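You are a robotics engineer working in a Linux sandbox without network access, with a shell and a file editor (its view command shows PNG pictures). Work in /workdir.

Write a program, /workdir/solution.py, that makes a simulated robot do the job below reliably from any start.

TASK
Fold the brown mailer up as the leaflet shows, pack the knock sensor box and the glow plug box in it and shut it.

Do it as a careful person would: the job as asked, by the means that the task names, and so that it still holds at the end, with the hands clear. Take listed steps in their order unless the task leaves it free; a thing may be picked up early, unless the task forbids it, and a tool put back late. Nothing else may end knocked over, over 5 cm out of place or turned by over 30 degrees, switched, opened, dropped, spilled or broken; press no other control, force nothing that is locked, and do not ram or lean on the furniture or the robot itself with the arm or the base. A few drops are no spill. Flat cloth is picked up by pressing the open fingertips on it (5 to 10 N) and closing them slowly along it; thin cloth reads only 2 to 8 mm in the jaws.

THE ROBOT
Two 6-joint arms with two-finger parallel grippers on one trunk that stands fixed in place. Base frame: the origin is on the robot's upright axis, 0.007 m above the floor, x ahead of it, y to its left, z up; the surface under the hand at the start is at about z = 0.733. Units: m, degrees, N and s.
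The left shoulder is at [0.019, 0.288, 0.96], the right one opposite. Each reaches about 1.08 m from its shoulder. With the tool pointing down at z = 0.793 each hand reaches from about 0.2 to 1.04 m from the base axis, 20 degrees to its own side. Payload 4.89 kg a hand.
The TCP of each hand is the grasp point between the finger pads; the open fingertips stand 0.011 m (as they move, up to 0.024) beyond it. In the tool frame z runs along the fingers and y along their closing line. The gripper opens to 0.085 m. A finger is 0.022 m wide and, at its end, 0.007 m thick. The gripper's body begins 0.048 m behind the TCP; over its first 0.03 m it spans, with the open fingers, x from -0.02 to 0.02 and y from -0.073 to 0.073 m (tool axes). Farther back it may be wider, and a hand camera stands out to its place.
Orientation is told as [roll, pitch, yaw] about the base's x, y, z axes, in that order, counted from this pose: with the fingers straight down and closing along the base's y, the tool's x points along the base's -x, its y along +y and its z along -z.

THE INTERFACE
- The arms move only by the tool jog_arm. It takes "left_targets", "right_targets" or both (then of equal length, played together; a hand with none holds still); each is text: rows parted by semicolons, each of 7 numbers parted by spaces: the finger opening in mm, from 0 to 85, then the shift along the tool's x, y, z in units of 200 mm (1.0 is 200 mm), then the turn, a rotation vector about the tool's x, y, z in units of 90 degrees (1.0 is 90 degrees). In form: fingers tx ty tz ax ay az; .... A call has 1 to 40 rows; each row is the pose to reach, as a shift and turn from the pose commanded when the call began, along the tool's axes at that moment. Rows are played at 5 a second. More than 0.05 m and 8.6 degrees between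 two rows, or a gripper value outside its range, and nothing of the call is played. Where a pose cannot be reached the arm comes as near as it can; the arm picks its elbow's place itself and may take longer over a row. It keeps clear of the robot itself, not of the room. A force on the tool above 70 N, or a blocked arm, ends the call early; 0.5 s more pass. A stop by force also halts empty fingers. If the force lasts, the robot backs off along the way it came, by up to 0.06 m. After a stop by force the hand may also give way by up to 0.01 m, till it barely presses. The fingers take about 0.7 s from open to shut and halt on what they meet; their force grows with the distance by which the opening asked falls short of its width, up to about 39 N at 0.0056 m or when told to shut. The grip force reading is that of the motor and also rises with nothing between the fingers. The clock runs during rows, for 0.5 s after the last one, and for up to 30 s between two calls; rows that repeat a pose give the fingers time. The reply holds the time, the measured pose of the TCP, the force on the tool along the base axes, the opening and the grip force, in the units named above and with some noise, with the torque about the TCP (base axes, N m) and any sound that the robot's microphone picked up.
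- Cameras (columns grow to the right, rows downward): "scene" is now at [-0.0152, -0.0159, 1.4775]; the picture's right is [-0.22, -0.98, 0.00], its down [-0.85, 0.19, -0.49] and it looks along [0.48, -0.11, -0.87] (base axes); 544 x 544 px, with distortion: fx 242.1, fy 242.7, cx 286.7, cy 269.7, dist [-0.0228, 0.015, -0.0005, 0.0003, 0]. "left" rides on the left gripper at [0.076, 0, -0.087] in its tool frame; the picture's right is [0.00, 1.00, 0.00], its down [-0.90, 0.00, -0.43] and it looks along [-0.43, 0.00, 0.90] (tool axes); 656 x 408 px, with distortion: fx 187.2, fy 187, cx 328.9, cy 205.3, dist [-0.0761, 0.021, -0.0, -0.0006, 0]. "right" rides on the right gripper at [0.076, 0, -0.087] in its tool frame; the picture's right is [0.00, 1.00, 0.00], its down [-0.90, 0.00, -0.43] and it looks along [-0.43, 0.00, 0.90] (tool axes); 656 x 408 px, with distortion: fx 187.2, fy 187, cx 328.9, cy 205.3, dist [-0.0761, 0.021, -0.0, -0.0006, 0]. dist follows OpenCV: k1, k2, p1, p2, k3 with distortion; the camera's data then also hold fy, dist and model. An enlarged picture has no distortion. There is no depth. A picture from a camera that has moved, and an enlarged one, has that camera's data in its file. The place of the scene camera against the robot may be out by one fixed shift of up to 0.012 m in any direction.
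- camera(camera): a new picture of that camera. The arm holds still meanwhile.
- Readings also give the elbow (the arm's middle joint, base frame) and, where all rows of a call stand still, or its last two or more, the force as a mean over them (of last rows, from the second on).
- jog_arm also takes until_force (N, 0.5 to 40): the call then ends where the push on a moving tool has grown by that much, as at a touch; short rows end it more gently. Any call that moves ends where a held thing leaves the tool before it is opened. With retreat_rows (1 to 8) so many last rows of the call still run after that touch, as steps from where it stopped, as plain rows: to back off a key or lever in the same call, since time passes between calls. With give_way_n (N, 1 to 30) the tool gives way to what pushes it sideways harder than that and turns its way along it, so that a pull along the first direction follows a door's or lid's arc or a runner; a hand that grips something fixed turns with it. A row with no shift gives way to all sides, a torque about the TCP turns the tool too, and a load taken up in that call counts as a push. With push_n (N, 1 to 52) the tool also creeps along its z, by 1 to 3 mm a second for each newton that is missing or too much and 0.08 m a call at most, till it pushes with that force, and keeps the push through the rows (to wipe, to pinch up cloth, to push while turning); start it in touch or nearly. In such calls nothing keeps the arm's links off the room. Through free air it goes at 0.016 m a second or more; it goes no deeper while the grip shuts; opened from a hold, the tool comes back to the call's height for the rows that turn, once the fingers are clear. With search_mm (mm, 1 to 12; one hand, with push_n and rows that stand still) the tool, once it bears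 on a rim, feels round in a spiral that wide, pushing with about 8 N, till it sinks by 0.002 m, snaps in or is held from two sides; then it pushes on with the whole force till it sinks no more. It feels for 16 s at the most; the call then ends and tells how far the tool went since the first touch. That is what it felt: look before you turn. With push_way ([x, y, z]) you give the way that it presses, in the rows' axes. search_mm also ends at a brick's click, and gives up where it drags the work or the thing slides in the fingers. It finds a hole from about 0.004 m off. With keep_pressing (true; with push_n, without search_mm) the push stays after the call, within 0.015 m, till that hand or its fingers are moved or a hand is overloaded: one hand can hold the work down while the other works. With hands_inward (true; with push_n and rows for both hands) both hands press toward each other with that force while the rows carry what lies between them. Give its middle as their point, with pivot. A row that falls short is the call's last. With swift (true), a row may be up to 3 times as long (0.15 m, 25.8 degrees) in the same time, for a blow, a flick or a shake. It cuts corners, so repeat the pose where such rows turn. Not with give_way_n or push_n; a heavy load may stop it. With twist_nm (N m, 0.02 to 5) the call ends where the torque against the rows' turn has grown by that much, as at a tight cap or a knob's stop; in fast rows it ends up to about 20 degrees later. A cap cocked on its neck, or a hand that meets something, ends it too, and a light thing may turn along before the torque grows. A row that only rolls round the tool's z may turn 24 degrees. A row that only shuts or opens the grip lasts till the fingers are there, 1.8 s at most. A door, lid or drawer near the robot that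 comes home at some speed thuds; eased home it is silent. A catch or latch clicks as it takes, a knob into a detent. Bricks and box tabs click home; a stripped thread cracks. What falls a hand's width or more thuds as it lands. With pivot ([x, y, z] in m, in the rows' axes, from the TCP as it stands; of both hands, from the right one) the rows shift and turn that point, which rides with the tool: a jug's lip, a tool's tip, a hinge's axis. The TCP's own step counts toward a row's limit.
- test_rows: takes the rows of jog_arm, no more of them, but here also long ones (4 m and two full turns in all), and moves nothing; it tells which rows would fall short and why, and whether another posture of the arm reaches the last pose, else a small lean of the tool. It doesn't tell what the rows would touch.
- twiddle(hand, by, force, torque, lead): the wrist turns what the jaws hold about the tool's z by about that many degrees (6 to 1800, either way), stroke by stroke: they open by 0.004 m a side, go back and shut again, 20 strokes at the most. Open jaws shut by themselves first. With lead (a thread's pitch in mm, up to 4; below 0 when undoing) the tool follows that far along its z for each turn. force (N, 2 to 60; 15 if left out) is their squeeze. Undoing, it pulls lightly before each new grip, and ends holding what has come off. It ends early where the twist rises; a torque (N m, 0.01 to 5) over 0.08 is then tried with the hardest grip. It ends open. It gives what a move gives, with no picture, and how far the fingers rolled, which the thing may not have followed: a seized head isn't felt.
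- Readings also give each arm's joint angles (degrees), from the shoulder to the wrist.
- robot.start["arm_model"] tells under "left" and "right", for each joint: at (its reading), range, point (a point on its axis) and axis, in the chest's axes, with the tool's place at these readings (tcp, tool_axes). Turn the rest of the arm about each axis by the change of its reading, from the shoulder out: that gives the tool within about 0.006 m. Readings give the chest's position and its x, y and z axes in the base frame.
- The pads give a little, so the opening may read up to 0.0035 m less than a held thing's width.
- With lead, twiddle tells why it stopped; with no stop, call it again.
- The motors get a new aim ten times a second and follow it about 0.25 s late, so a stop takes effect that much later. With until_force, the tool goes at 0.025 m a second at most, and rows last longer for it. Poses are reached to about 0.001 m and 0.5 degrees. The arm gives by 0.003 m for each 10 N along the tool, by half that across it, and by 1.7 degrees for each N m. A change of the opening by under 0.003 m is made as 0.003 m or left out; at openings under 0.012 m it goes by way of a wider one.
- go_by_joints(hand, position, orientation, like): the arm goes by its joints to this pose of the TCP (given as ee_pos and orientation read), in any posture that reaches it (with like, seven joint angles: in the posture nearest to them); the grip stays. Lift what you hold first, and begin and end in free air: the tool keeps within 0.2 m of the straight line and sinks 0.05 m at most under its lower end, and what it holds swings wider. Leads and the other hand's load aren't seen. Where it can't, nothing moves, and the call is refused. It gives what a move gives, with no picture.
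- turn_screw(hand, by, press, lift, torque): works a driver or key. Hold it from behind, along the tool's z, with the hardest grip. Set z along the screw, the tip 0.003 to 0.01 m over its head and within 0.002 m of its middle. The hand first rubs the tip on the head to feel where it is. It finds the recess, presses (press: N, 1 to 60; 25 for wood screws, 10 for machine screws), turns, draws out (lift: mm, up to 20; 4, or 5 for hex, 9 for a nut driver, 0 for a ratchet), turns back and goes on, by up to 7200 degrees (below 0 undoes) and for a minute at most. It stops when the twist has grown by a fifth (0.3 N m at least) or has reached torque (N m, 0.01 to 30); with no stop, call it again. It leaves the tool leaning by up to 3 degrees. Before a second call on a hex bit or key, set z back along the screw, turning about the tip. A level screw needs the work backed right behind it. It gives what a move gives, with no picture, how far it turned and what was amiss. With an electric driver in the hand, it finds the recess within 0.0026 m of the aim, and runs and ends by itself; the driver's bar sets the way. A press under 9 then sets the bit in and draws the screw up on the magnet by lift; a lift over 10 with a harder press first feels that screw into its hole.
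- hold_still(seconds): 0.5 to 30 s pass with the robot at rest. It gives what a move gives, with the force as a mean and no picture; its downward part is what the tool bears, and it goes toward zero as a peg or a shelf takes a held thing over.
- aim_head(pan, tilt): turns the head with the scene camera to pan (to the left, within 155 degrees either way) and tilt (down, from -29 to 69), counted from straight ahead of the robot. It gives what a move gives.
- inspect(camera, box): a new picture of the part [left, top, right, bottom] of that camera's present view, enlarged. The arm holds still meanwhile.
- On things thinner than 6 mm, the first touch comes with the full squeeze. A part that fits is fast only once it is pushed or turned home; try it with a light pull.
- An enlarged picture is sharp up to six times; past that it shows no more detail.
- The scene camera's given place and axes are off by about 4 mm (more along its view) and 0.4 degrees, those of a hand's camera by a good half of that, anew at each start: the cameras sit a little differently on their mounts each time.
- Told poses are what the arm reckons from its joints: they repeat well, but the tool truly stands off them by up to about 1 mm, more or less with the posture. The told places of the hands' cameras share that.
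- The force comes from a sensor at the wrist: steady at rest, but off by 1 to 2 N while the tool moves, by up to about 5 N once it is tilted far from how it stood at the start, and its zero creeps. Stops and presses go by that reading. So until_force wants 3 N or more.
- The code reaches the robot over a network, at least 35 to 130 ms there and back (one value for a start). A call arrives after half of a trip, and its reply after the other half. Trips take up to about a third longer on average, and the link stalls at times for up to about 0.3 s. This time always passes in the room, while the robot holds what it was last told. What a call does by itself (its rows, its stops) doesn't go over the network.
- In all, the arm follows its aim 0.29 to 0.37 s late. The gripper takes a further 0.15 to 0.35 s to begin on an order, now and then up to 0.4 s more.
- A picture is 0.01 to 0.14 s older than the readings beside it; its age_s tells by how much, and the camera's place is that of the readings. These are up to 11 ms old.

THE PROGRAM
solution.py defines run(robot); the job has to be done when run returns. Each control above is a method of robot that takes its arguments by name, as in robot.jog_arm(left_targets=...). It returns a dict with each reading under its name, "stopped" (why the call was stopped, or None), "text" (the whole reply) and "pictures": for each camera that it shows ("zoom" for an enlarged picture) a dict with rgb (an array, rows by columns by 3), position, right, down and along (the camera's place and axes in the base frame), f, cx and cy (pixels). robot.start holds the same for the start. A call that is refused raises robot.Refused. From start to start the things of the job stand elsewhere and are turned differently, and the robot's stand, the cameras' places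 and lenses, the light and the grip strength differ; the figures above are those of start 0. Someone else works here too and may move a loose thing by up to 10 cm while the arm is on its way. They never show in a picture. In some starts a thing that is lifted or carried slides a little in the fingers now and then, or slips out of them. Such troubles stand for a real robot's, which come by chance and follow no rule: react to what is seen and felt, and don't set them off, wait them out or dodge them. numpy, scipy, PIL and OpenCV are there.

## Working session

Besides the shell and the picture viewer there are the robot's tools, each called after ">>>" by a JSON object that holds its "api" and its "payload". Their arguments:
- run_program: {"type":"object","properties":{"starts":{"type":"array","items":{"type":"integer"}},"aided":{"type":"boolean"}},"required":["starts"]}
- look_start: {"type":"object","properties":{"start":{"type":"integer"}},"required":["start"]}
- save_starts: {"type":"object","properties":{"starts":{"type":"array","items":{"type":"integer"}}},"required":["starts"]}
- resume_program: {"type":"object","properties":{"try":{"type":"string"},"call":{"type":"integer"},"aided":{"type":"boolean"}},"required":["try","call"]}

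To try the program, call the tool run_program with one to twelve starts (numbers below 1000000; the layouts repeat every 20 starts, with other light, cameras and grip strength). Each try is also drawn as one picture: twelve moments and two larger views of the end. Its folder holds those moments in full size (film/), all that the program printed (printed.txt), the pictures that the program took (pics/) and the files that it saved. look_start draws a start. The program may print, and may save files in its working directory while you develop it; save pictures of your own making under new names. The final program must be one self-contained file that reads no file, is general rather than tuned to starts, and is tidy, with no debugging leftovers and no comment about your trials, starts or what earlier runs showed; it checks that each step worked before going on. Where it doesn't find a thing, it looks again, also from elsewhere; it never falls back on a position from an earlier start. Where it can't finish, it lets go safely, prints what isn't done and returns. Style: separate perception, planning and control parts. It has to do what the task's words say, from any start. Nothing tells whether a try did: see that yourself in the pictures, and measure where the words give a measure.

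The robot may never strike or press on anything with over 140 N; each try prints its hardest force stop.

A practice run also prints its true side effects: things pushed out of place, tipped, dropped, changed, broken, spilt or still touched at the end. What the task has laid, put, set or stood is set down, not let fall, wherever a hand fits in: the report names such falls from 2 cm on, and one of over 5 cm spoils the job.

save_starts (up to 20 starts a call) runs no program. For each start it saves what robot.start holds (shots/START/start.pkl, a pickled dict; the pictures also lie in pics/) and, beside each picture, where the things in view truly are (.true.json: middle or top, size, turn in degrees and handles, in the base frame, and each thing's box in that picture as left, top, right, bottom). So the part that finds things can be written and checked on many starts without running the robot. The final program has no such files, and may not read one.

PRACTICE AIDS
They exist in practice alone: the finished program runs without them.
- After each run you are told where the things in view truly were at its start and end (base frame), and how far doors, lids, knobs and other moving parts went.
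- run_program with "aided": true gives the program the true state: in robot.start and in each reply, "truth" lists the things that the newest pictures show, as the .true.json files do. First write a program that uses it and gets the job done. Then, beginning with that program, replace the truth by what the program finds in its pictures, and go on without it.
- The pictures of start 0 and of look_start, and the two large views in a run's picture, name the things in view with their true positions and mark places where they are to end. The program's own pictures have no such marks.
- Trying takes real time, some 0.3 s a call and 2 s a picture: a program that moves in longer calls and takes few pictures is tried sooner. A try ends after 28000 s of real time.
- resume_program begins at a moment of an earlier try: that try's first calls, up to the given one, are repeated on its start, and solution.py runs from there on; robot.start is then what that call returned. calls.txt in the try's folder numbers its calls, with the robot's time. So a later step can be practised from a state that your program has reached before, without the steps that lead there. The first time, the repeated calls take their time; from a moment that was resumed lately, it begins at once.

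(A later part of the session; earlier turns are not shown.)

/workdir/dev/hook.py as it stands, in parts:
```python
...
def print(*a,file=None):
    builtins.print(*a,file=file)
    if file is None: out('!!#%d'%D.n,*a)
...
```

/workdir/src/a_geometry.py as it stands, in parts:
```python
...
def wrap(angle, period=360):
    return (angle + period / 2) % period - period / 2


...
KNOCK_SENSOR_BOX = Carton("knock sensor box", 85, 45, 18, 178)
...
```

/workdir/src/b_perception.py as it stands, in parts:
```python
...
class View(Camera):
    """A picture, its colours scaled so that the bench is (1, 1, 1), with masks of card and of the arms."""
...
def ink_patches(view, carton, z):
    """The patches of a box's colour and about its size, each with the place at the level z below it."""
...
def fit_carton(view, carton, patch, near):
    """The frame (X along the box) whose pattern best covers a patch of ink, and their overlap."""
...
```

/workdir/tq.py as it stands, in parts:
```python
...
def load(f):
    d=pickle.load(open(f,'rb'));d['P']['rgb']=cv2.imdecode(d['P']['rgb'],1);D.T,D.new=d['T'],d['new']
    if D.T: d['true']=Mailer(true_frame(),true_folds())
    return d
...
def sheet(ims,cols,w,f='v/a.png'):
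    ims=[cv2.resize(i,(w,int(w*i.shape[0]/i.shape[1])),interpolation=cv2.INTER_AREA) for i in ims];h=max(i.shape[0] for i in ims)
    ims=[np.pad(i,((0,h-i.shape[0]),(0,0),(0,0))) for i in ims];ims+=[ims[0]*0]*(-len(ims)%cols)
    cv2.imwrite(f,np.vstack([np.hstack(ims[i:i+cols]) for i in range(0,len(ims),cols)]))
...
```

```bash
cd /workdir && cat src/c_planning.py; cat tq.py; cat ed.py; cat mk.sh
```

```text
# =============================================================================================
# Planning: where things go, and the hands' poses for each fold
# =============================================================================================

ARM_FEET = {"left": vec(60, 420), "right": vec(60, -420)}
REACH = 900                                 # of a downward tool on the bench, from the arm's foot
NEAREST_SITE = 452                          # nearer, an arm that leans over the mailer's front meets the trunk
PARKED = {hand: Pose(vec(430, 0.95 * foot[1], 1080), tool(180), 0) for hand, foot in ARM_FEET.items()}
ALONG, ACROSS = tool(-90), tool(0)          # fingers closing along the mailer's X, and along its Y
FINGER_END = np.vstack([prism(rectangle(-11, 11, -6.5, 6.5), 0, 0), prism(rectangle(-6.5, 6.5, -13, 13), -6, -6)])

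# The bench that the card and the fingers need, in the mailer's frame.
TRAY_ROOM = [rectangle(-252, 252, -72, 72), rectangle(-175, 175, -150, 140)]
BLANK_ROOM = TRAY_ROOM + [rectangle(-146, 146, 120, 240), rectangle(-87, 87, 240, 320)]

# How the other hand presses the mailer to the bench: arguments of Side.at.
HOLDS = {
    "for the front": ((-20, 45, 3), tool(150, 30, 150), 0, (11, 0), (0, -7, -42)),
    "for the back": ((-35, -14, 3.5), tool(-90, 30, 192), 0, (0, 6.5), (0, 7, -45)),
    "between the walls": ((-46, 0, 3), tool(180, 15, 180), 0, (11, 0), (7, 0, -45)),
    "on the rim": ((-83, -40, 67), rot(EY, -10) @ tool(180, 28, -90), 0, (-11, -6.5), (0, 0, -25)),
}

# Where a fingertip may press to slide the mailer, on the right half of the flat blank.
SLIDE_SPOTS = (("inner wall", 189, 0), ("outer wall", 125, 0), ("rim", 154, -15), ("front ear", 110, -85),
               ("front wall", 45, -88), ("wing", 102, 185), ("lid", 45, 175), ("tuck", 35, 257))

# Panels that are lifted off the bench by pressing a fingertip against their cut edge.
Edge = namedtuple("Edge", "crease outward length axes finger_edge end push")
FRONT_EDGE = Edge(vec(30, -HALF_Y, 1.3), -EY, WALL, tool(-90, 1, -90), (-11, 0), 90, 18)
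TUCK_EDGE = Edge(vec(0, HALF_Y + WALL + LID, 1.3), EY, TUCK, tool(-90, 1, 90), (11, 0), 90, 17)
SIDE_EDGE = Edge(vec(HALF_X + WALL + RIM / 2, 0, 1.3), EX, INNER + RIM / 2, tool(0, 1, 0), (-11, 0), 80, 14)

# The fingertips' Y and Z and the hand's lean toward the lid as each box is set into the mailer.
BERTHS = {KNOCK_SENSOR_BOX: (15, 20, -12), GLOW_PLUG_BOX: (-23, 26, 5)}


def other(hand):
    return HANDS[1 - HANDS.index(hand)]


def nearer_hand(point):
    return "left" if point[1] > 0 else "right"


def beyond_reach(hand, points):
    return np.maximum(np.linalg.norm(points[..., :2] - ARM_FEET[hand], axis=-1) - REACH, 0)


def standby(frame, hand):
    """A pose beside the mailer that leaves the head's view of it free."""
    return Pose(frame.origin + (-20, 260 * np.sign(ARM_FEET[hand][1]), 215), tool(180), 0)


def fingertip_on(point, turn=0):
    axes = tool(180 + turn, 6, 180 + turn)
    return Pose(point - axes @ (11, 0, tip_length(0)), axes, 0, -12 * EZ)


def choose_site(mailer, bench):
    """Where to fold: square to the robot, on the bench, in reach and with elbow room. None if here will do."""
    def lack(raster, site, points, wanted):
        return max(0, wanted - bench.grid.read(raster, site.to_base(prism(points, 0, 0))).min())

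    def cost(site):
        from_trunk = site.origin[0] - NEAREST_SITE - 0.25 * abs(site.origin[1])
        needs = (lack(bench.inside, site, PANELS["base"].outline + [(-200, 0), (200, 0)], 10)
                 + lack(bench.room, site, [(-40, 230), (40, 230), (-250, 130), (250, 130), (300, 0)], 0))
        if mailer.lid_lies_flat():
            needs += (lack(bench.room, site, [(-40, 332), (40, 332)], 0)
                      + min(beyond_reach(hand, site.to_base((0, 316, 0))) for hand in HANDS)
                      + sum(beyond_reach(hand, site.to_base((x, 160, 0))) for hand, x in zip(HANDS, (-107, 107))))
        else:
            needs += 2 * max(0, -from_trunk)
        elbow_room = lack(bench.inside, site, [(-370, 60)], 0) + lack(bench.room, site, [(330, 100)], 80)
        return 8 * needs + elbow_room + abs(from_trunk - 30) + 6 * abs(wrap(site.yaw + 90))

    here = mailer.frame
    sites = (Frame((x, y, here.origin[2]), yaw)
             for x in range(355, 700, 5) for y in range(-160, 161, 20) for yaw in (-96, -90, -84))
    best = min(sites, key=lambda site: cost(site) + 0.1 * site.apart(here))
    return best if cost(here) > cost(best) + 45 else None


def slide_frames(start, end, overshoot=1):
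    """The frames that the blank passes as it slides and turns about its middle."""
    turn, frames = wrap(end.yaw - start.yaw), []
    for share in np.linspace(0, overshoot, int(start.apart(end, 200) / 15) + 2):
        yaw = start.yaw + share * turn
        middle = (1 - share) * start.to_base(MIDDLE) + share * end.to_base(MIDDLE)
        frames.append(Frame(middle - rot(EZ, yaw) @ MIDDLE, yaw))
    return frames


def slide_spots(mailer):
    """The places on the card that are level and borne by the bench or by a finished wall."""
    spots, places = [], mailer.places()
    for side, s in zip(HANDS, (-1, 1)):
        for name, x, y in SLIDE_SPOTS:
            name = name if name in PANELS else f"{side} {name}"
            point, facing = mailer.point(name, s * x, y), places[name][0][2, 2]
            if facing > 0.97 and point[2] < 12:
                spots.append((s * x, y, CARD))
            elif facing < -0.9 and name.endswith("rim"):
                spots.append((s * EAR_X, y, TOP + CARD / 2))
    return np.reshape(spots, (-1, 3))


def plan_slide(mailer, frames, bench):
    """Paths for two fingertips that press on the card, far apart, and lead it through these frames, or None."""
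    tracks = np.array([frame.to_base(slide_spots(mailer)) for frame in frames])
    firm = (bench.grid.read(bench.inside, tracks) > 25) & (tracks[..., 0] > 290)
    left, right = (np.flatnonzero((firm & (beyond_reach(hand, tracks) == 0)).all(0)) for hand in HANDS)
    pairs = [((tracks[:, a, 1] - tracks[:, b, 1]).min(), (a, b)) for a in left for b in right]
    width, pair = max(pairs, default=(0, None))
    if width < 160:
        return None
    midway = frames[len(frames) // 2].yaw
    return {hand: [fingertip_on(point, frame.yaw - midway) for point, frame in zip(tracks[:, spot], frames)]
            for hand, spot in zip(HANDS, pair)}


def work_clearance(mailer, site, bench):
    """How far each place on the bench is from the mailer's way to the site and from the work there."""
    grid = bench.grid
    way = grid.fill([corners for frame in slide_frames(mailer.frame, site)
                     for corners in mailer._replace(frame=frame).corners()])
    rooms = BLANK_ROOM if mailer.lid_lies_flat() else TRAY_ROOM
    work = grid.fill([site.to_base(prism(room, 0, 0)) for room in rooms])
    return np.minimum(grid.distance_to(way) - 8, grid.distance_to(work))


def footprint(carton):
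    return np.array([(x, y, 0) for x in np.linspace(-0.5, 0.5, 5) * carton.length
                     for y in vec(-0.5, 0.5) * carton.width])


def free_spot(carton, frame, side, bench, clearance, taken):
    """The nearest frame for a box on this side of the mailer, clear of the work and of the taken places, or None."""
    grid = bench.grid
    places = grid.points(frame.origin[2])[::3, ::3].reshape(-1, 3)
    usable = ((grid.read(bench.room, places) > 80) & (places[:, 0] > 300) & (beyond_reach(side.worker, places) == 0)
              & ((places - side.origin) @ side.axes[:, 0] > HALF_X))
    for place in taken:
        usable &= np.linalg.norm(places - place, axis=1) > 140
    places, spots = places[usable], []
    for turn in range(-90, 90, 15):
        outlines = places[:, None] + footprint(carton) @ rot(EZ, frame.yaw + turn).T
        fits = ((grid.read(clearance, outlines) > 22) & (grid.read(bench.inside, outlines) > 12)).all(1)
        spots += [(np.linalg.norm(place - frame.origin) + 0.3 * abs(turn), *place, turn) for place in places[fits]]
    return Frame(min(spots)[1:4], frame.yaw + min(spots)[4]) if spots else None


def leaning(x, y):
    """Tool axes with the camera toward the robot and the body leaning by these angles along X and Y."""
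    return tool(-90, np.hypot(x, y), bearing(x, y))


class Side:
    """Poses for a working hand and a holding hand. They are written for work from the mailer's
    right side and are mirrored when the left hand works."""

    def __init__(self, mailer, worker):
        self.mailer, self.worker, self.holder = mailer, worker, other(worker)
        self.sign = 1 if worker == "right" else -1
        self.origin, self.axes = mailer.frame.origin, mailer.frame.axes * (self.sign, 1, 1)

    def at(self, tip, axes, gap=0, edge=(0, 0), push=(0, 0, 0)):
        """The pose that puts a point of the fingers' end (edge, in tool axes) at tip."""
        tcp = vec(*tip) - axes @ vec(*edge, tip_length(gap))
        return Pose(self.origin + self.axes @ tcp, self.axes @ axes * (1, self.sign, 1), gap, self.axes @ push)

    def moved(self, pose, shift):
        return pose.shifted(self.axes @ shift)

    def place_of(self, pose, edge=(0, 0)):
        return (pose.tip((edge[0], self.sign * edge[1])) - self.origin) @ self.axes

    def against(self, point, normal, axes):
        """Shut fingers touching an upright panel at this point, from the side that the normal points to."""
        corners = FINGER_END @ axes.T
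        tip = point - corners[:, 2].min() * EZ + (CARD / 2 - (corners @ normal).min()) * normal
        return self.at(tip, axes)

    def edge_arc(self, edge, crease):
        """Carries a cut edge up round its crease, pressing toward the crease for friction."""
        path = []
        for angle in np.r_[0, 0, 2, 4:30:3, 35:edge.end + 1:5]:
            radial, tangent = cos(angle) * edge.outward + sin(angle) * EZ, cos(angle) * EZ - sin(angle) * edge.outward
            push = (np.interp(angle, [0, 2, 12, 30, 90], [-350, 0, 250, 250, 150]) / edge.length * tangent
                    - np.interp(angle, [30, 70, 90], [edge.push, 12, 8]) * radial)
            path.append(self.at(crease + edge.length * radial, edge.axes, 0, edge.finger_edge, push))
        return path

    def gather_edge(self, edge, span, slope, axes):
        """The outer one of two open fingers leads a lifted edge up round its crease, so that it need not slide.
        The card that bears the crease has this span and slope."""
        def radial(angle):
            return cos(angle) * edge.outward + sin(angle) * EZ

        crease, path = edge.crease + span * (radial(slope) - edge.outward), []
        for angle, gap in zip(np.linspace(slope + 17, 70, 7), np.linspace(70, 40, 7)):
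            overlap = np.interp(angle, [45, 70], [11, 25])
            tip = crease + edge.length * radial(angle) + (CARD - gap / 2) * edge.outward - overlap * EZ
            path.append(self.at(tip, axes, gap))
        return path

    def on_front_wall(self, angle, height=52, push=(0, 0, 0)):
        tip = FRONT_EDGE.crease + rot(EX, -angle) @ (0, -height, -CARD / 2)
        return self.at(tip, FRONT_EDGE.axes, 0, FRONT_EDGE.finger_edge, push)

    def round_tuck(self, wall, slope, gap=0):
        """Fingers round the tuck, which stands at this slope, with the back wall and the lid in line."""
        tip = vec(0, HALF_Y, CARD / 2) + rot(EX, wall) @ (0, WALL + LID, 0) + rot(EX, slope) @ (0, 22, 0)
        return self.at(tip, tool(0, 90 - slope, 90), gap)

    def round_wing(self, height, wall, lid, push, gap):
        """Fingers round the wing, their tips so far along the lid, with the back wall and the lid at these angles."""
        tip = vec(107, HALF_Y, CARD / 2) + rot(EX, wall) @ (0, WALL, 0) + rot(EX, wall + lid) @ (0, height, 0)
        return self.at(tip, tool(0, 90 - wall - lid, 90), gap, push=-push * EZ)

    def gather_wing(self):
        """Open fingers come down over the sloping lid's wing and bring it upright."""
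        _, y, z = self.mailer.point("lid", 0, HALF_Y + WALL + 94)
        places = ((y - 11, z + 50, 85), (y - 11, z - 30, 85), (90, 110, 85), (HALF_Y, 126, 30))
        return [self.at((107, y, z), ACROSS, gap) for y, z, gap in places]

    def on_ear(self, end, angle):
        """A fingertip low on the outer face of the front (end -1) or back (end 1) ear."""
        first = (47, 40, 9) if end > 0 else (35, 35, 0)
        axes = leaning(np.interp(angle, [-40, 0, 50, 110, 150], [*first[:2], 35, 35, 25]),
                       np.interp(angle, [40, 150], [first[2], -8 * end]))
        crease, radial = vec(EAR_X, end * HALF_Y, 6.5), vec(cos(angle), -end * sin(angle), 0)
        if angle < 0:
            return self.against(crease + EAR * radial - 5.5 * EX, end * EY, axes)
        radius = np.interp(angle, [10, 60, 150], [47, 40, 36])
        return self.against(crease + radius * radial, vec(sin(angle), end * cos(angle), 0), axes)

    def round_inner_wall(self, outer, gap=0):
        """Fingers round the upright inner wall, with the outer wall at this angle."""
        return self.at((HALF_X + 66 * cos(outer), 0, 33.5 + 66 * sin(outer)), ALONG, gap)

    def astride_side(self, x, z, gap=56, lean=0, push=0):
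        """Fingers astride the side wall, the inner one at x, the hand leaning toward the robot."""
        return self.at((x + gap / 2, 15, z), tool(-90, lean, -90), gap, push=-push * EZ)

    def seating_side(self, gap, push):
        """The palm on the rim and the fingers low on both faces of the doubled side wall."""
        return self.astride_side(89.5 - max(gap, 9) / 2 - gap / 2, 15, gap, 35, push)

    def round_carton(self, carton, frame, gap):
        turn = self.sign * (frame.yaw - self.mailer.frame.yaw)
        tip = (frame.origin - self.origin) @ self.axes + (carton.height - 8) * EZ
        return self.at(tip, tool(wrap(turn + 45, 180) - 45), gap)

    def in_berth(self, carton, gap):
        y, z, lean = BERTHS[carton]
        return self.at((0, y, z), tool(0, lean, 90), gap)

    def carry_route(self, start, end):
        """Low over the bench, along a lane beside the mailer, and over its wall if the end lies inside."""
        def beside(pose, x, z):
            place = self.place_of(pose)
            return self.moved(pose, (x - place[0], 0, z - place[2]))

        inside = self.place_of(end)[0] < HALF_X and abs(self.place_of(end)[1]) < HALF_Y
        last = [beside(end, 152, 100), beside(end, 0, 100), end.raised(25)] if inside else [end.raised(28)]
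        return [start.raised(28), beside(start, 225, 42), beside(end, 225, 42), *last]

    def holding_tuck(self, lid, slope, gap=0, height=26):
        """The holder's fingers round the tuck; the lid's and the tuck's slopes are counted from behind."""
        tip = vec(-30, 58, TOP) + rot(EX, lid) @ (0, LID, 0) + rot(EX, slope) @ (0, height, 0)
        return self.at(tip, rot(EX, slope - 90) @ tool(180, 28, 180), gap)

    def gather_tuck(self, lid):
        """The holder's open fingers come down over the tuck, draw the lid up to this slope and shut."""
        _, y, z = self.mailer.point("lid", 0, HALF_Y + WALL + LID)
        return [self.at((-30, y + 10, z + 15), tool(180, 28, 180), 85),
                self.moved(self.holding_tuck(lid, 90, 85), (0, -30, -6)),
                self.holding_tuck(lid, 95, 24), self.holding_tuck(lid, 95)]

    def on_wing(self, angle):
        axes = leaning(np.interp(angle, [0, 50], [30, 35]), np.interp(angle, [40, 165], [6, -18]))
        point = vec(WING_X, 58, 125) + np.interp(angle, [0, 60, 150], [42, 40, 38]) * vec(cos(angle), -sin(angle), 0)
        return self.against(point, vec(sin(angle), cos(angle), 0), axes)

    def on_lid(self, opening, behind, lean=0, gap=0):
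        """The rear finger on the lid, which stands open by this angle, so far behind its front crease."""
        tip = vec(0, 58, TOP) + rot(EX, -opening) @ (0, behind - LID, CARD / 2)
        return self.at(tip, tool(0, lean, 90), gap, (0, -gap / 2) if gap else (0, 6.5))

    def astride_tuck(self, opening, tuck):
        """The rear finger on the lid and the front finger on the tuck, folded by this angle."""
        ahead, below = 42 + 38 * cos(tuck) + CARD / 2 * sin(tuck), 38 * sin(tuck) + CARD / 2 * (1 - cos(tuck))
        return self.on_lid(opening, 42, opening - bearing(ahead, below), np.hypot(ahead, below))
import pickle,glob,time,sys
exec(''.join(open(f).read() for f in sorted(glob.glob('src/[a-z]_*.py')))+open('dev/hook.py').read())
def load(f):
    d=pickle.load(open(f,'rb'));d['P']['rgb']=cv2.imdecode(d['P']['rgb'],1);D.T,D.new=d['T'],d['new']
    if D.T: d['true']=Mailer(true_frame(),true_folds())
    return d
def draw(v,P,m=None,extra=()):
    im=P['rgb'].copy();im[v.hidden]=im[v.hidden]//2+np.array([0,0,100],'u1')
    im[v.card&~morph(v.card,cv2.MORPH_ERODE,1)]=(255,0,0)
    pts=list(extra)
    if m is not None: pts+=list(outline_weights(v,m)@np.vstack(m.corners()))
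    for p in (v.project(np.array(pts)) if pts else []): cv2.circle(im,(int(round(p[0])),int(round(p[1]))),1,(0,160,0),-1)
    return im[...,::-1]
def sheet(ims,cols,w,f='v/a.png'):
    ims=[cv2.resize(i,(w,int(w*i.shape[0]/i.shape[1])),interpolation=cv2.INTER_AREA) for i in ims];h=max(i.shape[0] for i in ims)
    ims=[np.pad(i,((0,h-i.shape[0]),(0,0),(0,0))) for i in ims];ims+=[ims[0]*0]*(-len(ims)%cols)
    cv2.imwrite(f,np.vstack([np.hstack(ims[i:i+cols]) for i in range(0,len(ims),cols)]))
def err(f,t): return '(%.1f %.1f %.1f %.1f)'%(*(f.origin-t.origin),wrap(f.yaw-t.yaw))
def sub(p,*pairs):
    p='src/'+[f for f in __import__('os').listdir('src') if f.startswith(p)][0] if len(p)==1 else p
    s=open(p).read()
    for a,b in zip(pairs[::2],pairs[1::2]):
        if '…' in a:
            a0,a1=a.split('…');assert s.count(a0)==1,(s.count(a0),a0);i=s.index(a0);j=s.index(a1,i+len(a0))+len(a1);s=s[:i]+b+s[j:]
        else:
            assert s.count(a)==1,(s.count(a),a);s=s.replace(a,b)
    open(p,'w').write(s)
# sh mk.sh [stop-step-prefix] [state file] [extra.py]
{ cat src/[a-z]_*.py; echo; echo "STOP='$1'"; echo "STATE='$([ -n "$2" ] && cat $2)'"; cat dev/hook.py $3; } > solution.py; python3 mock2.py || { echo 'syntax error here' > solution.py; echo BUILD FAILED; }
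```

```bash
cd /workdir && sed -n '305,390p' runs/058_start103/calls.txt | cut -c1-170; ls runs/058_start103/pics | grep png | tail -45 | tr '\n' ' '
```

```text
305 579.3 s jog_arm
306 579.4 s inspect
307 582.7 s jog_arm
308 582.8 s inspect
309 583.0 s inspect
310 585.1 s jog_arm
311 585.2 s inspect
312 585.4 s inspect
313 587.1 s jog_arm
314 587.2 s inspect
315 587.3 s inspect
316 589.9 s jog_arm
317 592.4 s jog_arm
318 595.5 s jog_arm
319 595.6 s inspect
320 595.9 s inspect
321 596.3 s inspect
322 596.4 s inspect
323 599.8 s jog_arm
324 599.9 s inspect
325 603.2 s jog_arm
326 603.3 s inspect
327 603.4 s inspect
328 605.6 s jog_arm
329 605.7 s inspect
330 605.8 s inspect
331 607.6 s jog_arm
332 607.7 s inspect
333 607.8 s inspect
334 610.4 s jog_arm
335 612.9 s jog_arm
336 616.0 s jog_arm
337 616.0 s inspect
338 618.4 s jog_arm
297_zoom.png 298_zoom.png 299_zoom.png 300_zoom.png 302_zoom.png 303_zoom.png 315_zoom.png 316_zoom.png 317_zoom.png 318_zoom.png 320_zoom.png 327_zoom.png 328_zoom.png 329_zoom.png 330_zoom.png 333_zoom.png 335_zoom.png 336_zoom.png 338_zoom.png 339_zoom.png 341_zoom.png 342_zoom.png 346_zoom.png 347_zoom.png 348_zoom.png 349_zoom.png 351_zoom.png 353_zoom.png 354_zoom.png 356_zoom.png 357_zoom.png 359_zoom.png 360_zoom.png 365_zoom.png 366_zoom.png 367_zoom.png 368_zoom.png 370_zoom.png 372_zoom.png 373_zoom.png 375_zoom.png 376_zoom.png 378_zoom.png 379_zoom.png 383_zoom.png 
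```

```bash
cd /workdir && python3 -c "
from tq import *
ims=[cv2.imread(f'runs/058_start103/pics/{n}_zoom.png') for n in (315,316,317,318,320,327,328,329,330,333,335,336,338,339,341,342)]
for im,n in zip(ims,(315,316,317,318,320,327,328,329,330,333,335,336,338,339,341,342)): cv2.putText(im,str(n),(10,40),0,1.2,(0,0,255),2)
sheet(ims,4,440)
"
```

```text
(no output)
```

View /workdir/v/a.png

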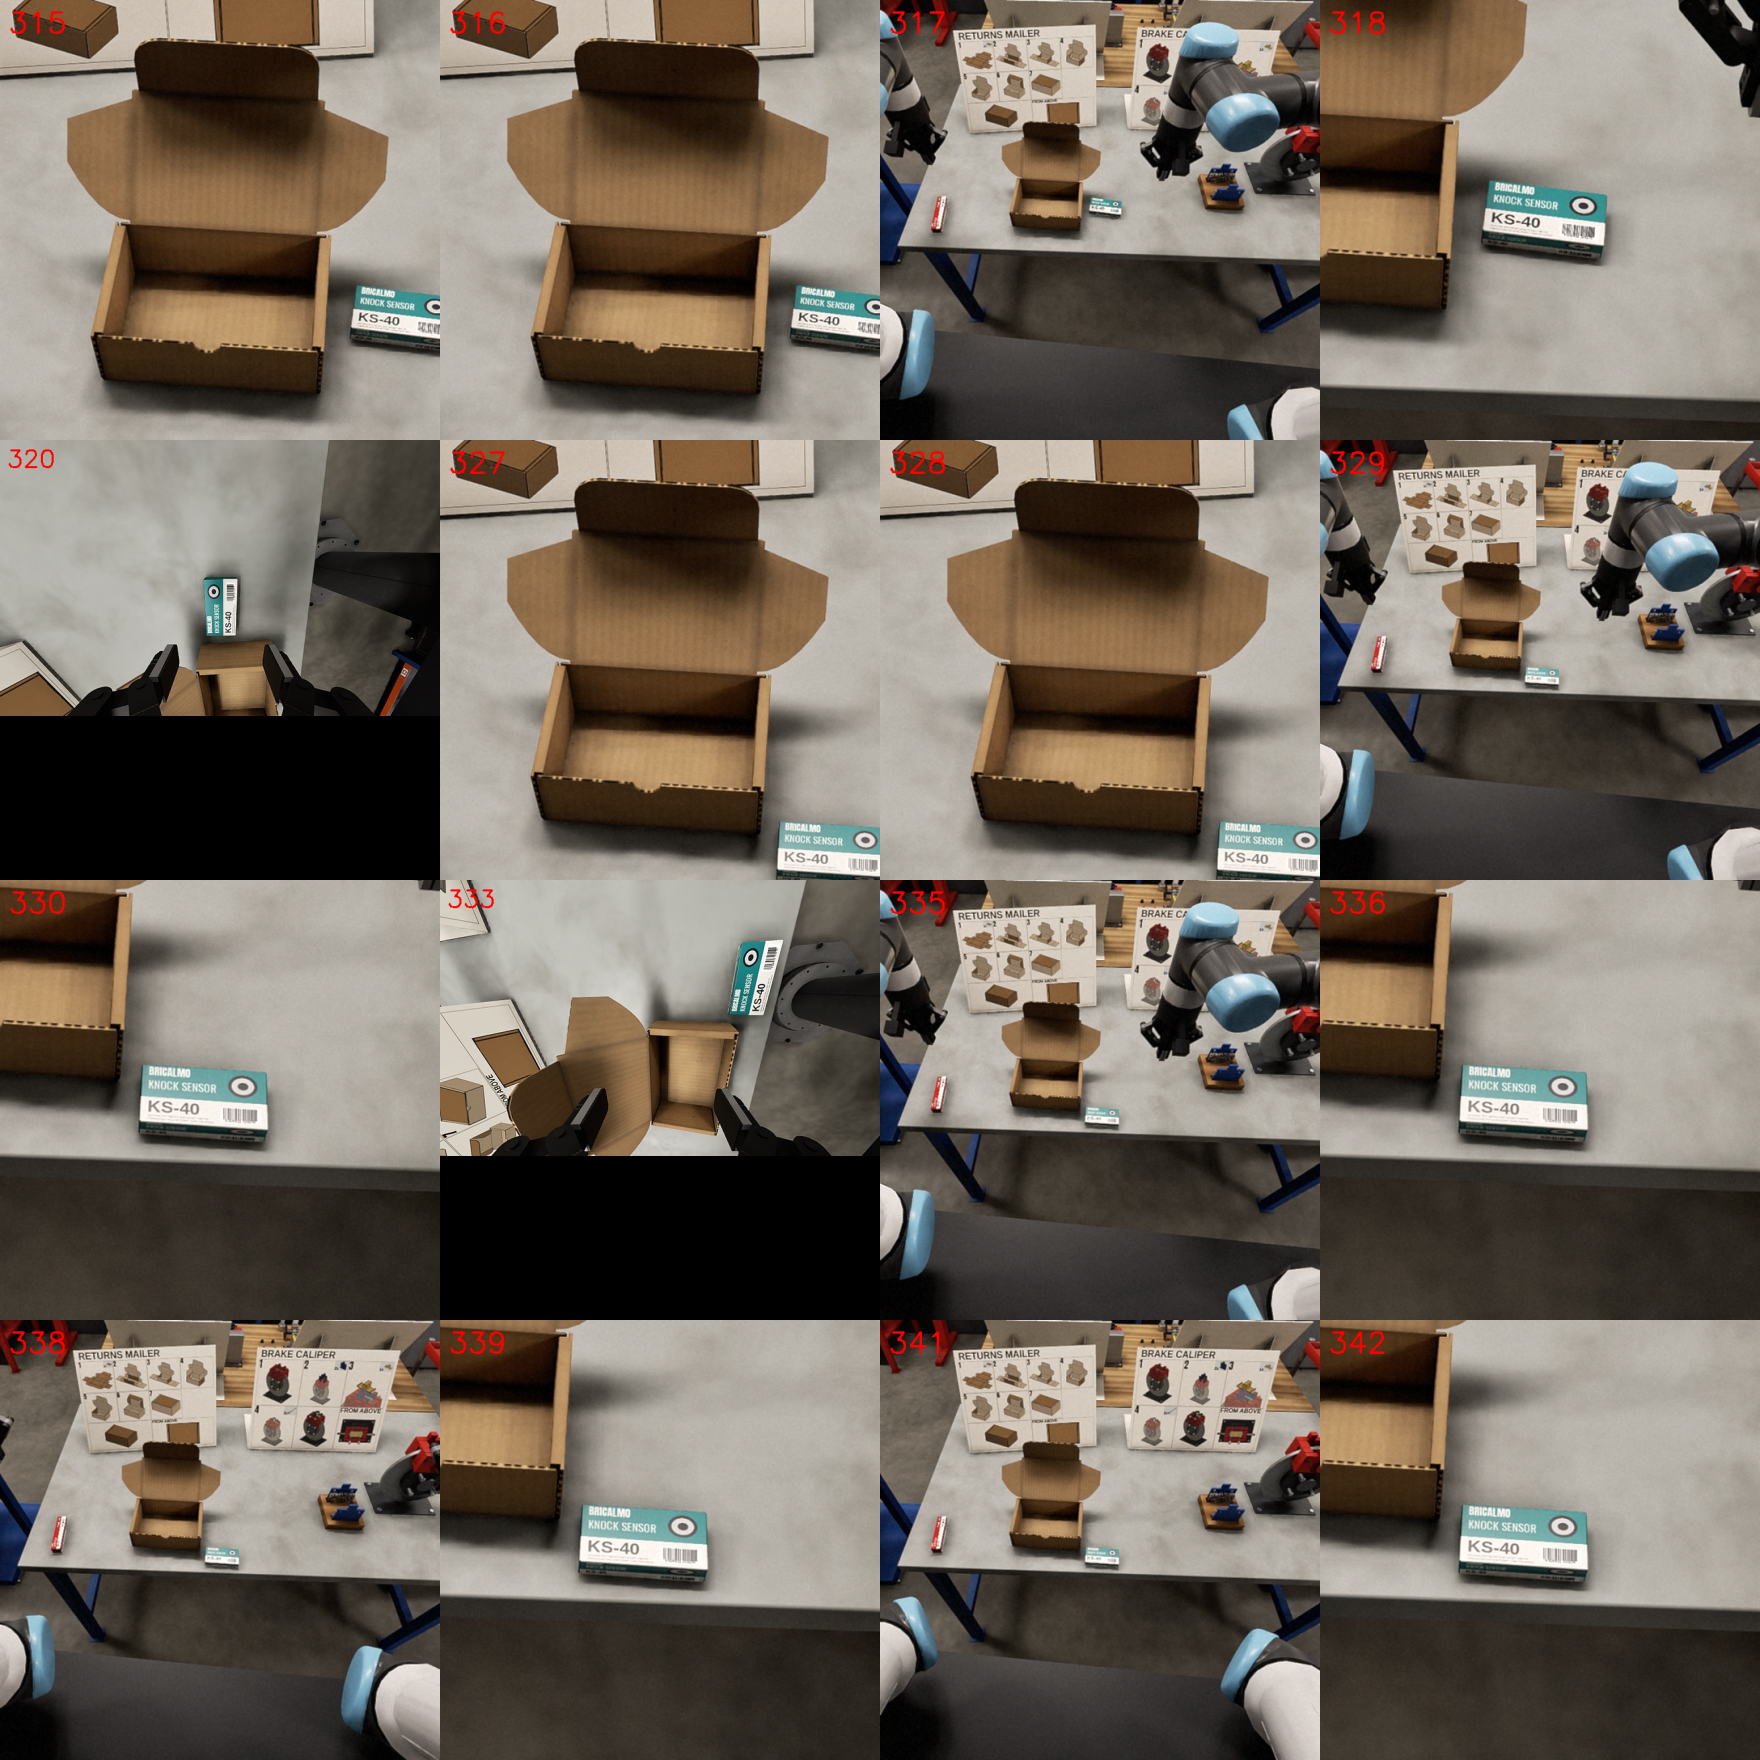

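```bash
cd /workdir && cat > t103.py <<'E'
from tq import *
import json
def pic(run,n):
    P=json.load(open(f'{run}/pics/{n:03d}_zoom.json'));P['rgb']=cv2.imread(f'{run}/pics/{n:03d}_zoom.png')[...,::-1].copy();return P
NOS=np.zeros((0,4))
if __name__=='__main__':
  ims=[]
  for n in (318,330,339,338,333):
    P=pic('runs/058_start103',n);v=View(P,np.array([[0,0,-5000,1.]]))
    h,s,val=cv2.split(cv2.cvtColor(v.colour,cv2.COLOR_RGB2HSV))
    c=KNOCK_SENSOR_BOX
    m=(abs(wrap(h-c.hue))<18)&(s>0.12)
    print(n,m.sum(),np.percentile(s[m],[10,30,50,70,90]).round(2),np.percentile(val[m],[10,50,90]).round(2),np.percentile(h[m],[10,50,90]).round(0))
    im=P['rgb'].copy()
    for patch,pl in ink_patches(v,c,735):
        f,o=fit_carton(v,c,patch,pl);print('  ',pl.round(),f.origin.round(1),round(f.yaw,1),round(o,2));im[patch]=(255,0,255)
    ims.append(im[...,::-1])
  sheet(ims,3,500)
E
python3 t103.py; sed -n '/^class Carton/,/^CARTONS/p;/^Carton/,/^CARTONS/p' src/a_geometry.py; cat src/d_arms.py
```

```text
318 5939 [0.2 0.3 0.5 0.6 0.6] [0.2 0.8 1.1] [174. 183. 187.]
   [530. -45. 735.] [522.2 -46.7 735. ] 266.2 0.76
330 6379 [0.2 0.2 0.3 0.4 0.4] [0.3 1.  1.2] [176. 186. 190.]
   [434. -45. 735.] [428.  -39.4 735. ] 269.4 0.52
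339 6441 [0.2 0.2 0.3 0.4 0.4] [0.3 1.  1.2] [177. 185. 190.]
   [434. -45. 735.] [427.9 -39.8 735. ] 270.3 0.54
338 702 [0.1 0.2 0.2 0.3 0.4] [0.  0.9 1.2] [169. 186. 192.]
   [444. -56. 735.] [433.8 -47.5 735. ] 260.5 0.12
333 3423 [0.2 0.4 0.7 0.8 0.8] [0.5 0.7 1. ] [182. 183. 186.]
   [446. -46. 735.] [436.3 -43.5 735. ] 271.2 0.87
class Carton(namedtuple("Carton", "name length width height hue")):
    """A box to be packed."""

    def corners(self, frame):
        x, y = self.length / 2, self.width / 2
        return frame.to_base(prism(rectangle(-x, x, -y, y), 0, self.height))


KNOCK_SENSOR_BOX = Carton("knock sensor box", 85, 45, 18, 178)
GLOW_PLUG_BOX = Carton("glow plug box", 105, 24, 21, 358)
CARTONS = (KNOCK_SENSOR_BOX, GLOW_PLUG_BOX)


# =============================================================================================
# Control: the arms
# =============================================================================================

def rows_through(start, paths, step, turn):
    """Splits the hands' paths, which are run side by side, into rows of at most this step and turn."""
    rows = []
    for index in range(max(map(len, paths.values()))):
        end = {hand: path[min(index, len(path) - 1)] for hand, path in paths.items()}
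        spins = {hand: start[hand].spin_to(end[hand]) for hand in end}
        count = max(max(np.linalg.norm(end[hand].tcp - start[hand].tcp) / step, np.linalg.norm(spins[hand]) / turn)
                    for hand in end)
        for share in np.linspace(0, 1, max(1, int(np.ceil(count - 1e-6))) + 1)[1:]:
            rows.append({hand: Pose(start[hand].tcp + share * (end[hand].tcp - start[hand].tcp),
                                    start[hand].axes @ rot(spins[hand], share),
                                    start[hand].gap + share * (end[hand].gap - start[hand].gap)) for hand in end})
        start = end
    return rows


class Arms:
    """Moves the hands along paths of poses and keeps the latest readings."""

    JOINT_GIVE = np.diag([0.47, 0.43, 0, 0.28, 0.07, -0.37, 0])     # mm per N and square metre of lever
    TOOL_GIVE = 0.27                                                # mm per N

    def __init__(self, robot):
        self.robot, self.reading, self.heard = robot, robot.start, ""
        self.model = robot.start["arm_model"]
        self.aim = {hand: self.pose(hand) for hand in HANDS}

    def call(self, control, **arguments):
        try:
            reply = getattr(self.robot, control)(**arguments)
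        except self.robot.Refused as refusal:
            raise Trouble(f"{control} was refused: {refusal}") from refusal
        if "left_ee_pos" in reply:
            self.reading = reply
        self.heard += " ".join(re.findall("^heard.*", reply["text"], re.MULTILINE))
        return reply

    def pose(self, hand):
        turn = Rotation.from_euler("xyz", self.reading[hand + "_orientation"], degrees=True)
        return Pose(1000 * vec(*self.reading[hand + "_ee_pos"]), turn.as_matrix() @ tool(180),
                    1000 * self.reading[hand + "_finger_gap"])

    def push(self, hand):
        """The force that the hand exerts."""
        return -vec(*self.reading.get(hand + "_mean force", self.reading[hand + "_wrist_force"]))

    def joints(self, hand):
        return joint_axes(self.model[hand], self.reading[hand + "_joint angles"])

    def spheres(self):
        covers = []
        for hand in HANDS:
            points, axes, _ = self.joints(hand)
            covers.append(arm_spheres(1000 * (points + self.reading["chest position"]), axes, self.pose(hand)))
        return np.vstack(covers)

    def give(self, hand, push):
        """How far the aim has to lie beyond the hand for it to push like this."""
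        points, axes, tcp = self.joints(hand)
        levers = np.cross(axes, tcp - points)
        return levers.T @ self.JOINT_GIVE @ levers @ push + self.TOOL_GIVE * push

    def targets(self, rows):
        def line(aim, row):
            numbers = np.clip(row.gap, 0, 85), *(row.tcp - aim.tcp) @ aim.axes / 200, *aim.spin_to(row) / 90
            return " ".join(f"{number:.5f}" for number in numbers)

        return {hand + "_targets": ";".join(line(self.aim[hand], row[hand]) for row in rows) for hand in rows[0]}

    def play(self, rows, options):
        """Plays rows till they end or the robot stops; returns its report and the rows that are left."""
        for first in range(0, len(rows), 40):
            reply = self.call("jog_arm", **self.targets(rows[first:first + 40]), **options)
            if reply["stopped"] or "out of reach" in reply["text"]:
                number = re.search(r"row (\d+)", reply["text"])
                played = min(first + (int(number.group(1)) if number else 0), len(rows) - 1)
                left = [{**self.aim, **row} for row in rows[played:]]
                self.aim = {hand: self.pose(hand).opened(left[0][hand].gap) for hand in HANDS}
                return reply["stopped"] or "a pose is out of reach", left
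            self.aim.update(rows[first:first + 40][-1])
        return "", []

    def move(self, paths, step=40, turn=8, wait=0, **options):
        """Runs a path for each hand named, then waits so many rows. True if a touch or a slip cut it short."""
        aims = {hand: [pose.shifted(self.give(hand, pose.push)) for pose in path] for hand, path in paths.items()}
        pressing = {hand: [self.aim[hand]] for hand in HANDS if hand not in paths and self.push(hand)[2] < -8}
        rows, self.heard = rows_through(self.aim, aims, step, turn), ""
        report, rows = self.play(rows + rows[-1:] * wait, options)
        for _ in range(5):
            # Card that turns between the fingers is reported as having left them.
            if "left the tool" in report and "click" not in self.heard:
                rest = {hand: [row[hand] for row in rows] for hand in HANDS}
                report, rows = self.play(rows_through(self.aim, rest, 40, 8), options)
        if "as much as was asked" in report or "left the tool" in report:
            if pressing:
                self.play(rows_through(self.aim, pressing, 40, 8), {})
            return True
        if report:
            raise Trouble(report)
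        for hand in HANDS:
            off = np.linalg.norm(self.pose(hand).tcp - self.aim[hand].tcp)
            if np.linalg.norm(self.push(hand)) < 3.5 and off > (0.7 if wait or hand not in paths else 2.2):
                self.aim[hand] = self.pose(hand).opened(self.aim[hand].gap)
        return False

    def press(self, poses):
        """Sets the hands down from just above these poses and trims their push by the wrist sensors."""
        self.move({hand: [pose.raised(8)] for hand, pose in poses.items()}, step=25)
        wanted = {hand: pose.push + self.push(hand) for hand, pose in poses.items()}
        if max(np.linalg.norm(self.push(hand)) for hand in poses) > 8:
            raise Trouble("a hand met something on its way down")
        self.move({hand: [pose.raised(0), pose] for hand, pose in poses.items()}, step=8, wait=2)
        for _ in range(5):
            lack = {hand: wanted[hand] - self.push(hand) for hand in poses}
            if max(abs(force[2]) for force in lack.values()) < 3:
                return
            self.move({hand: [self.aim[hand]._replace(push=1.1 * np.clip(force, -12, 12))]
                       for hand, force in lack.items()}, wait=2)
        raise Trouble("a hand found nothing to press on")

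    def rest(self, seconds):
        self.call("hold_still", seconds=seconds)
```

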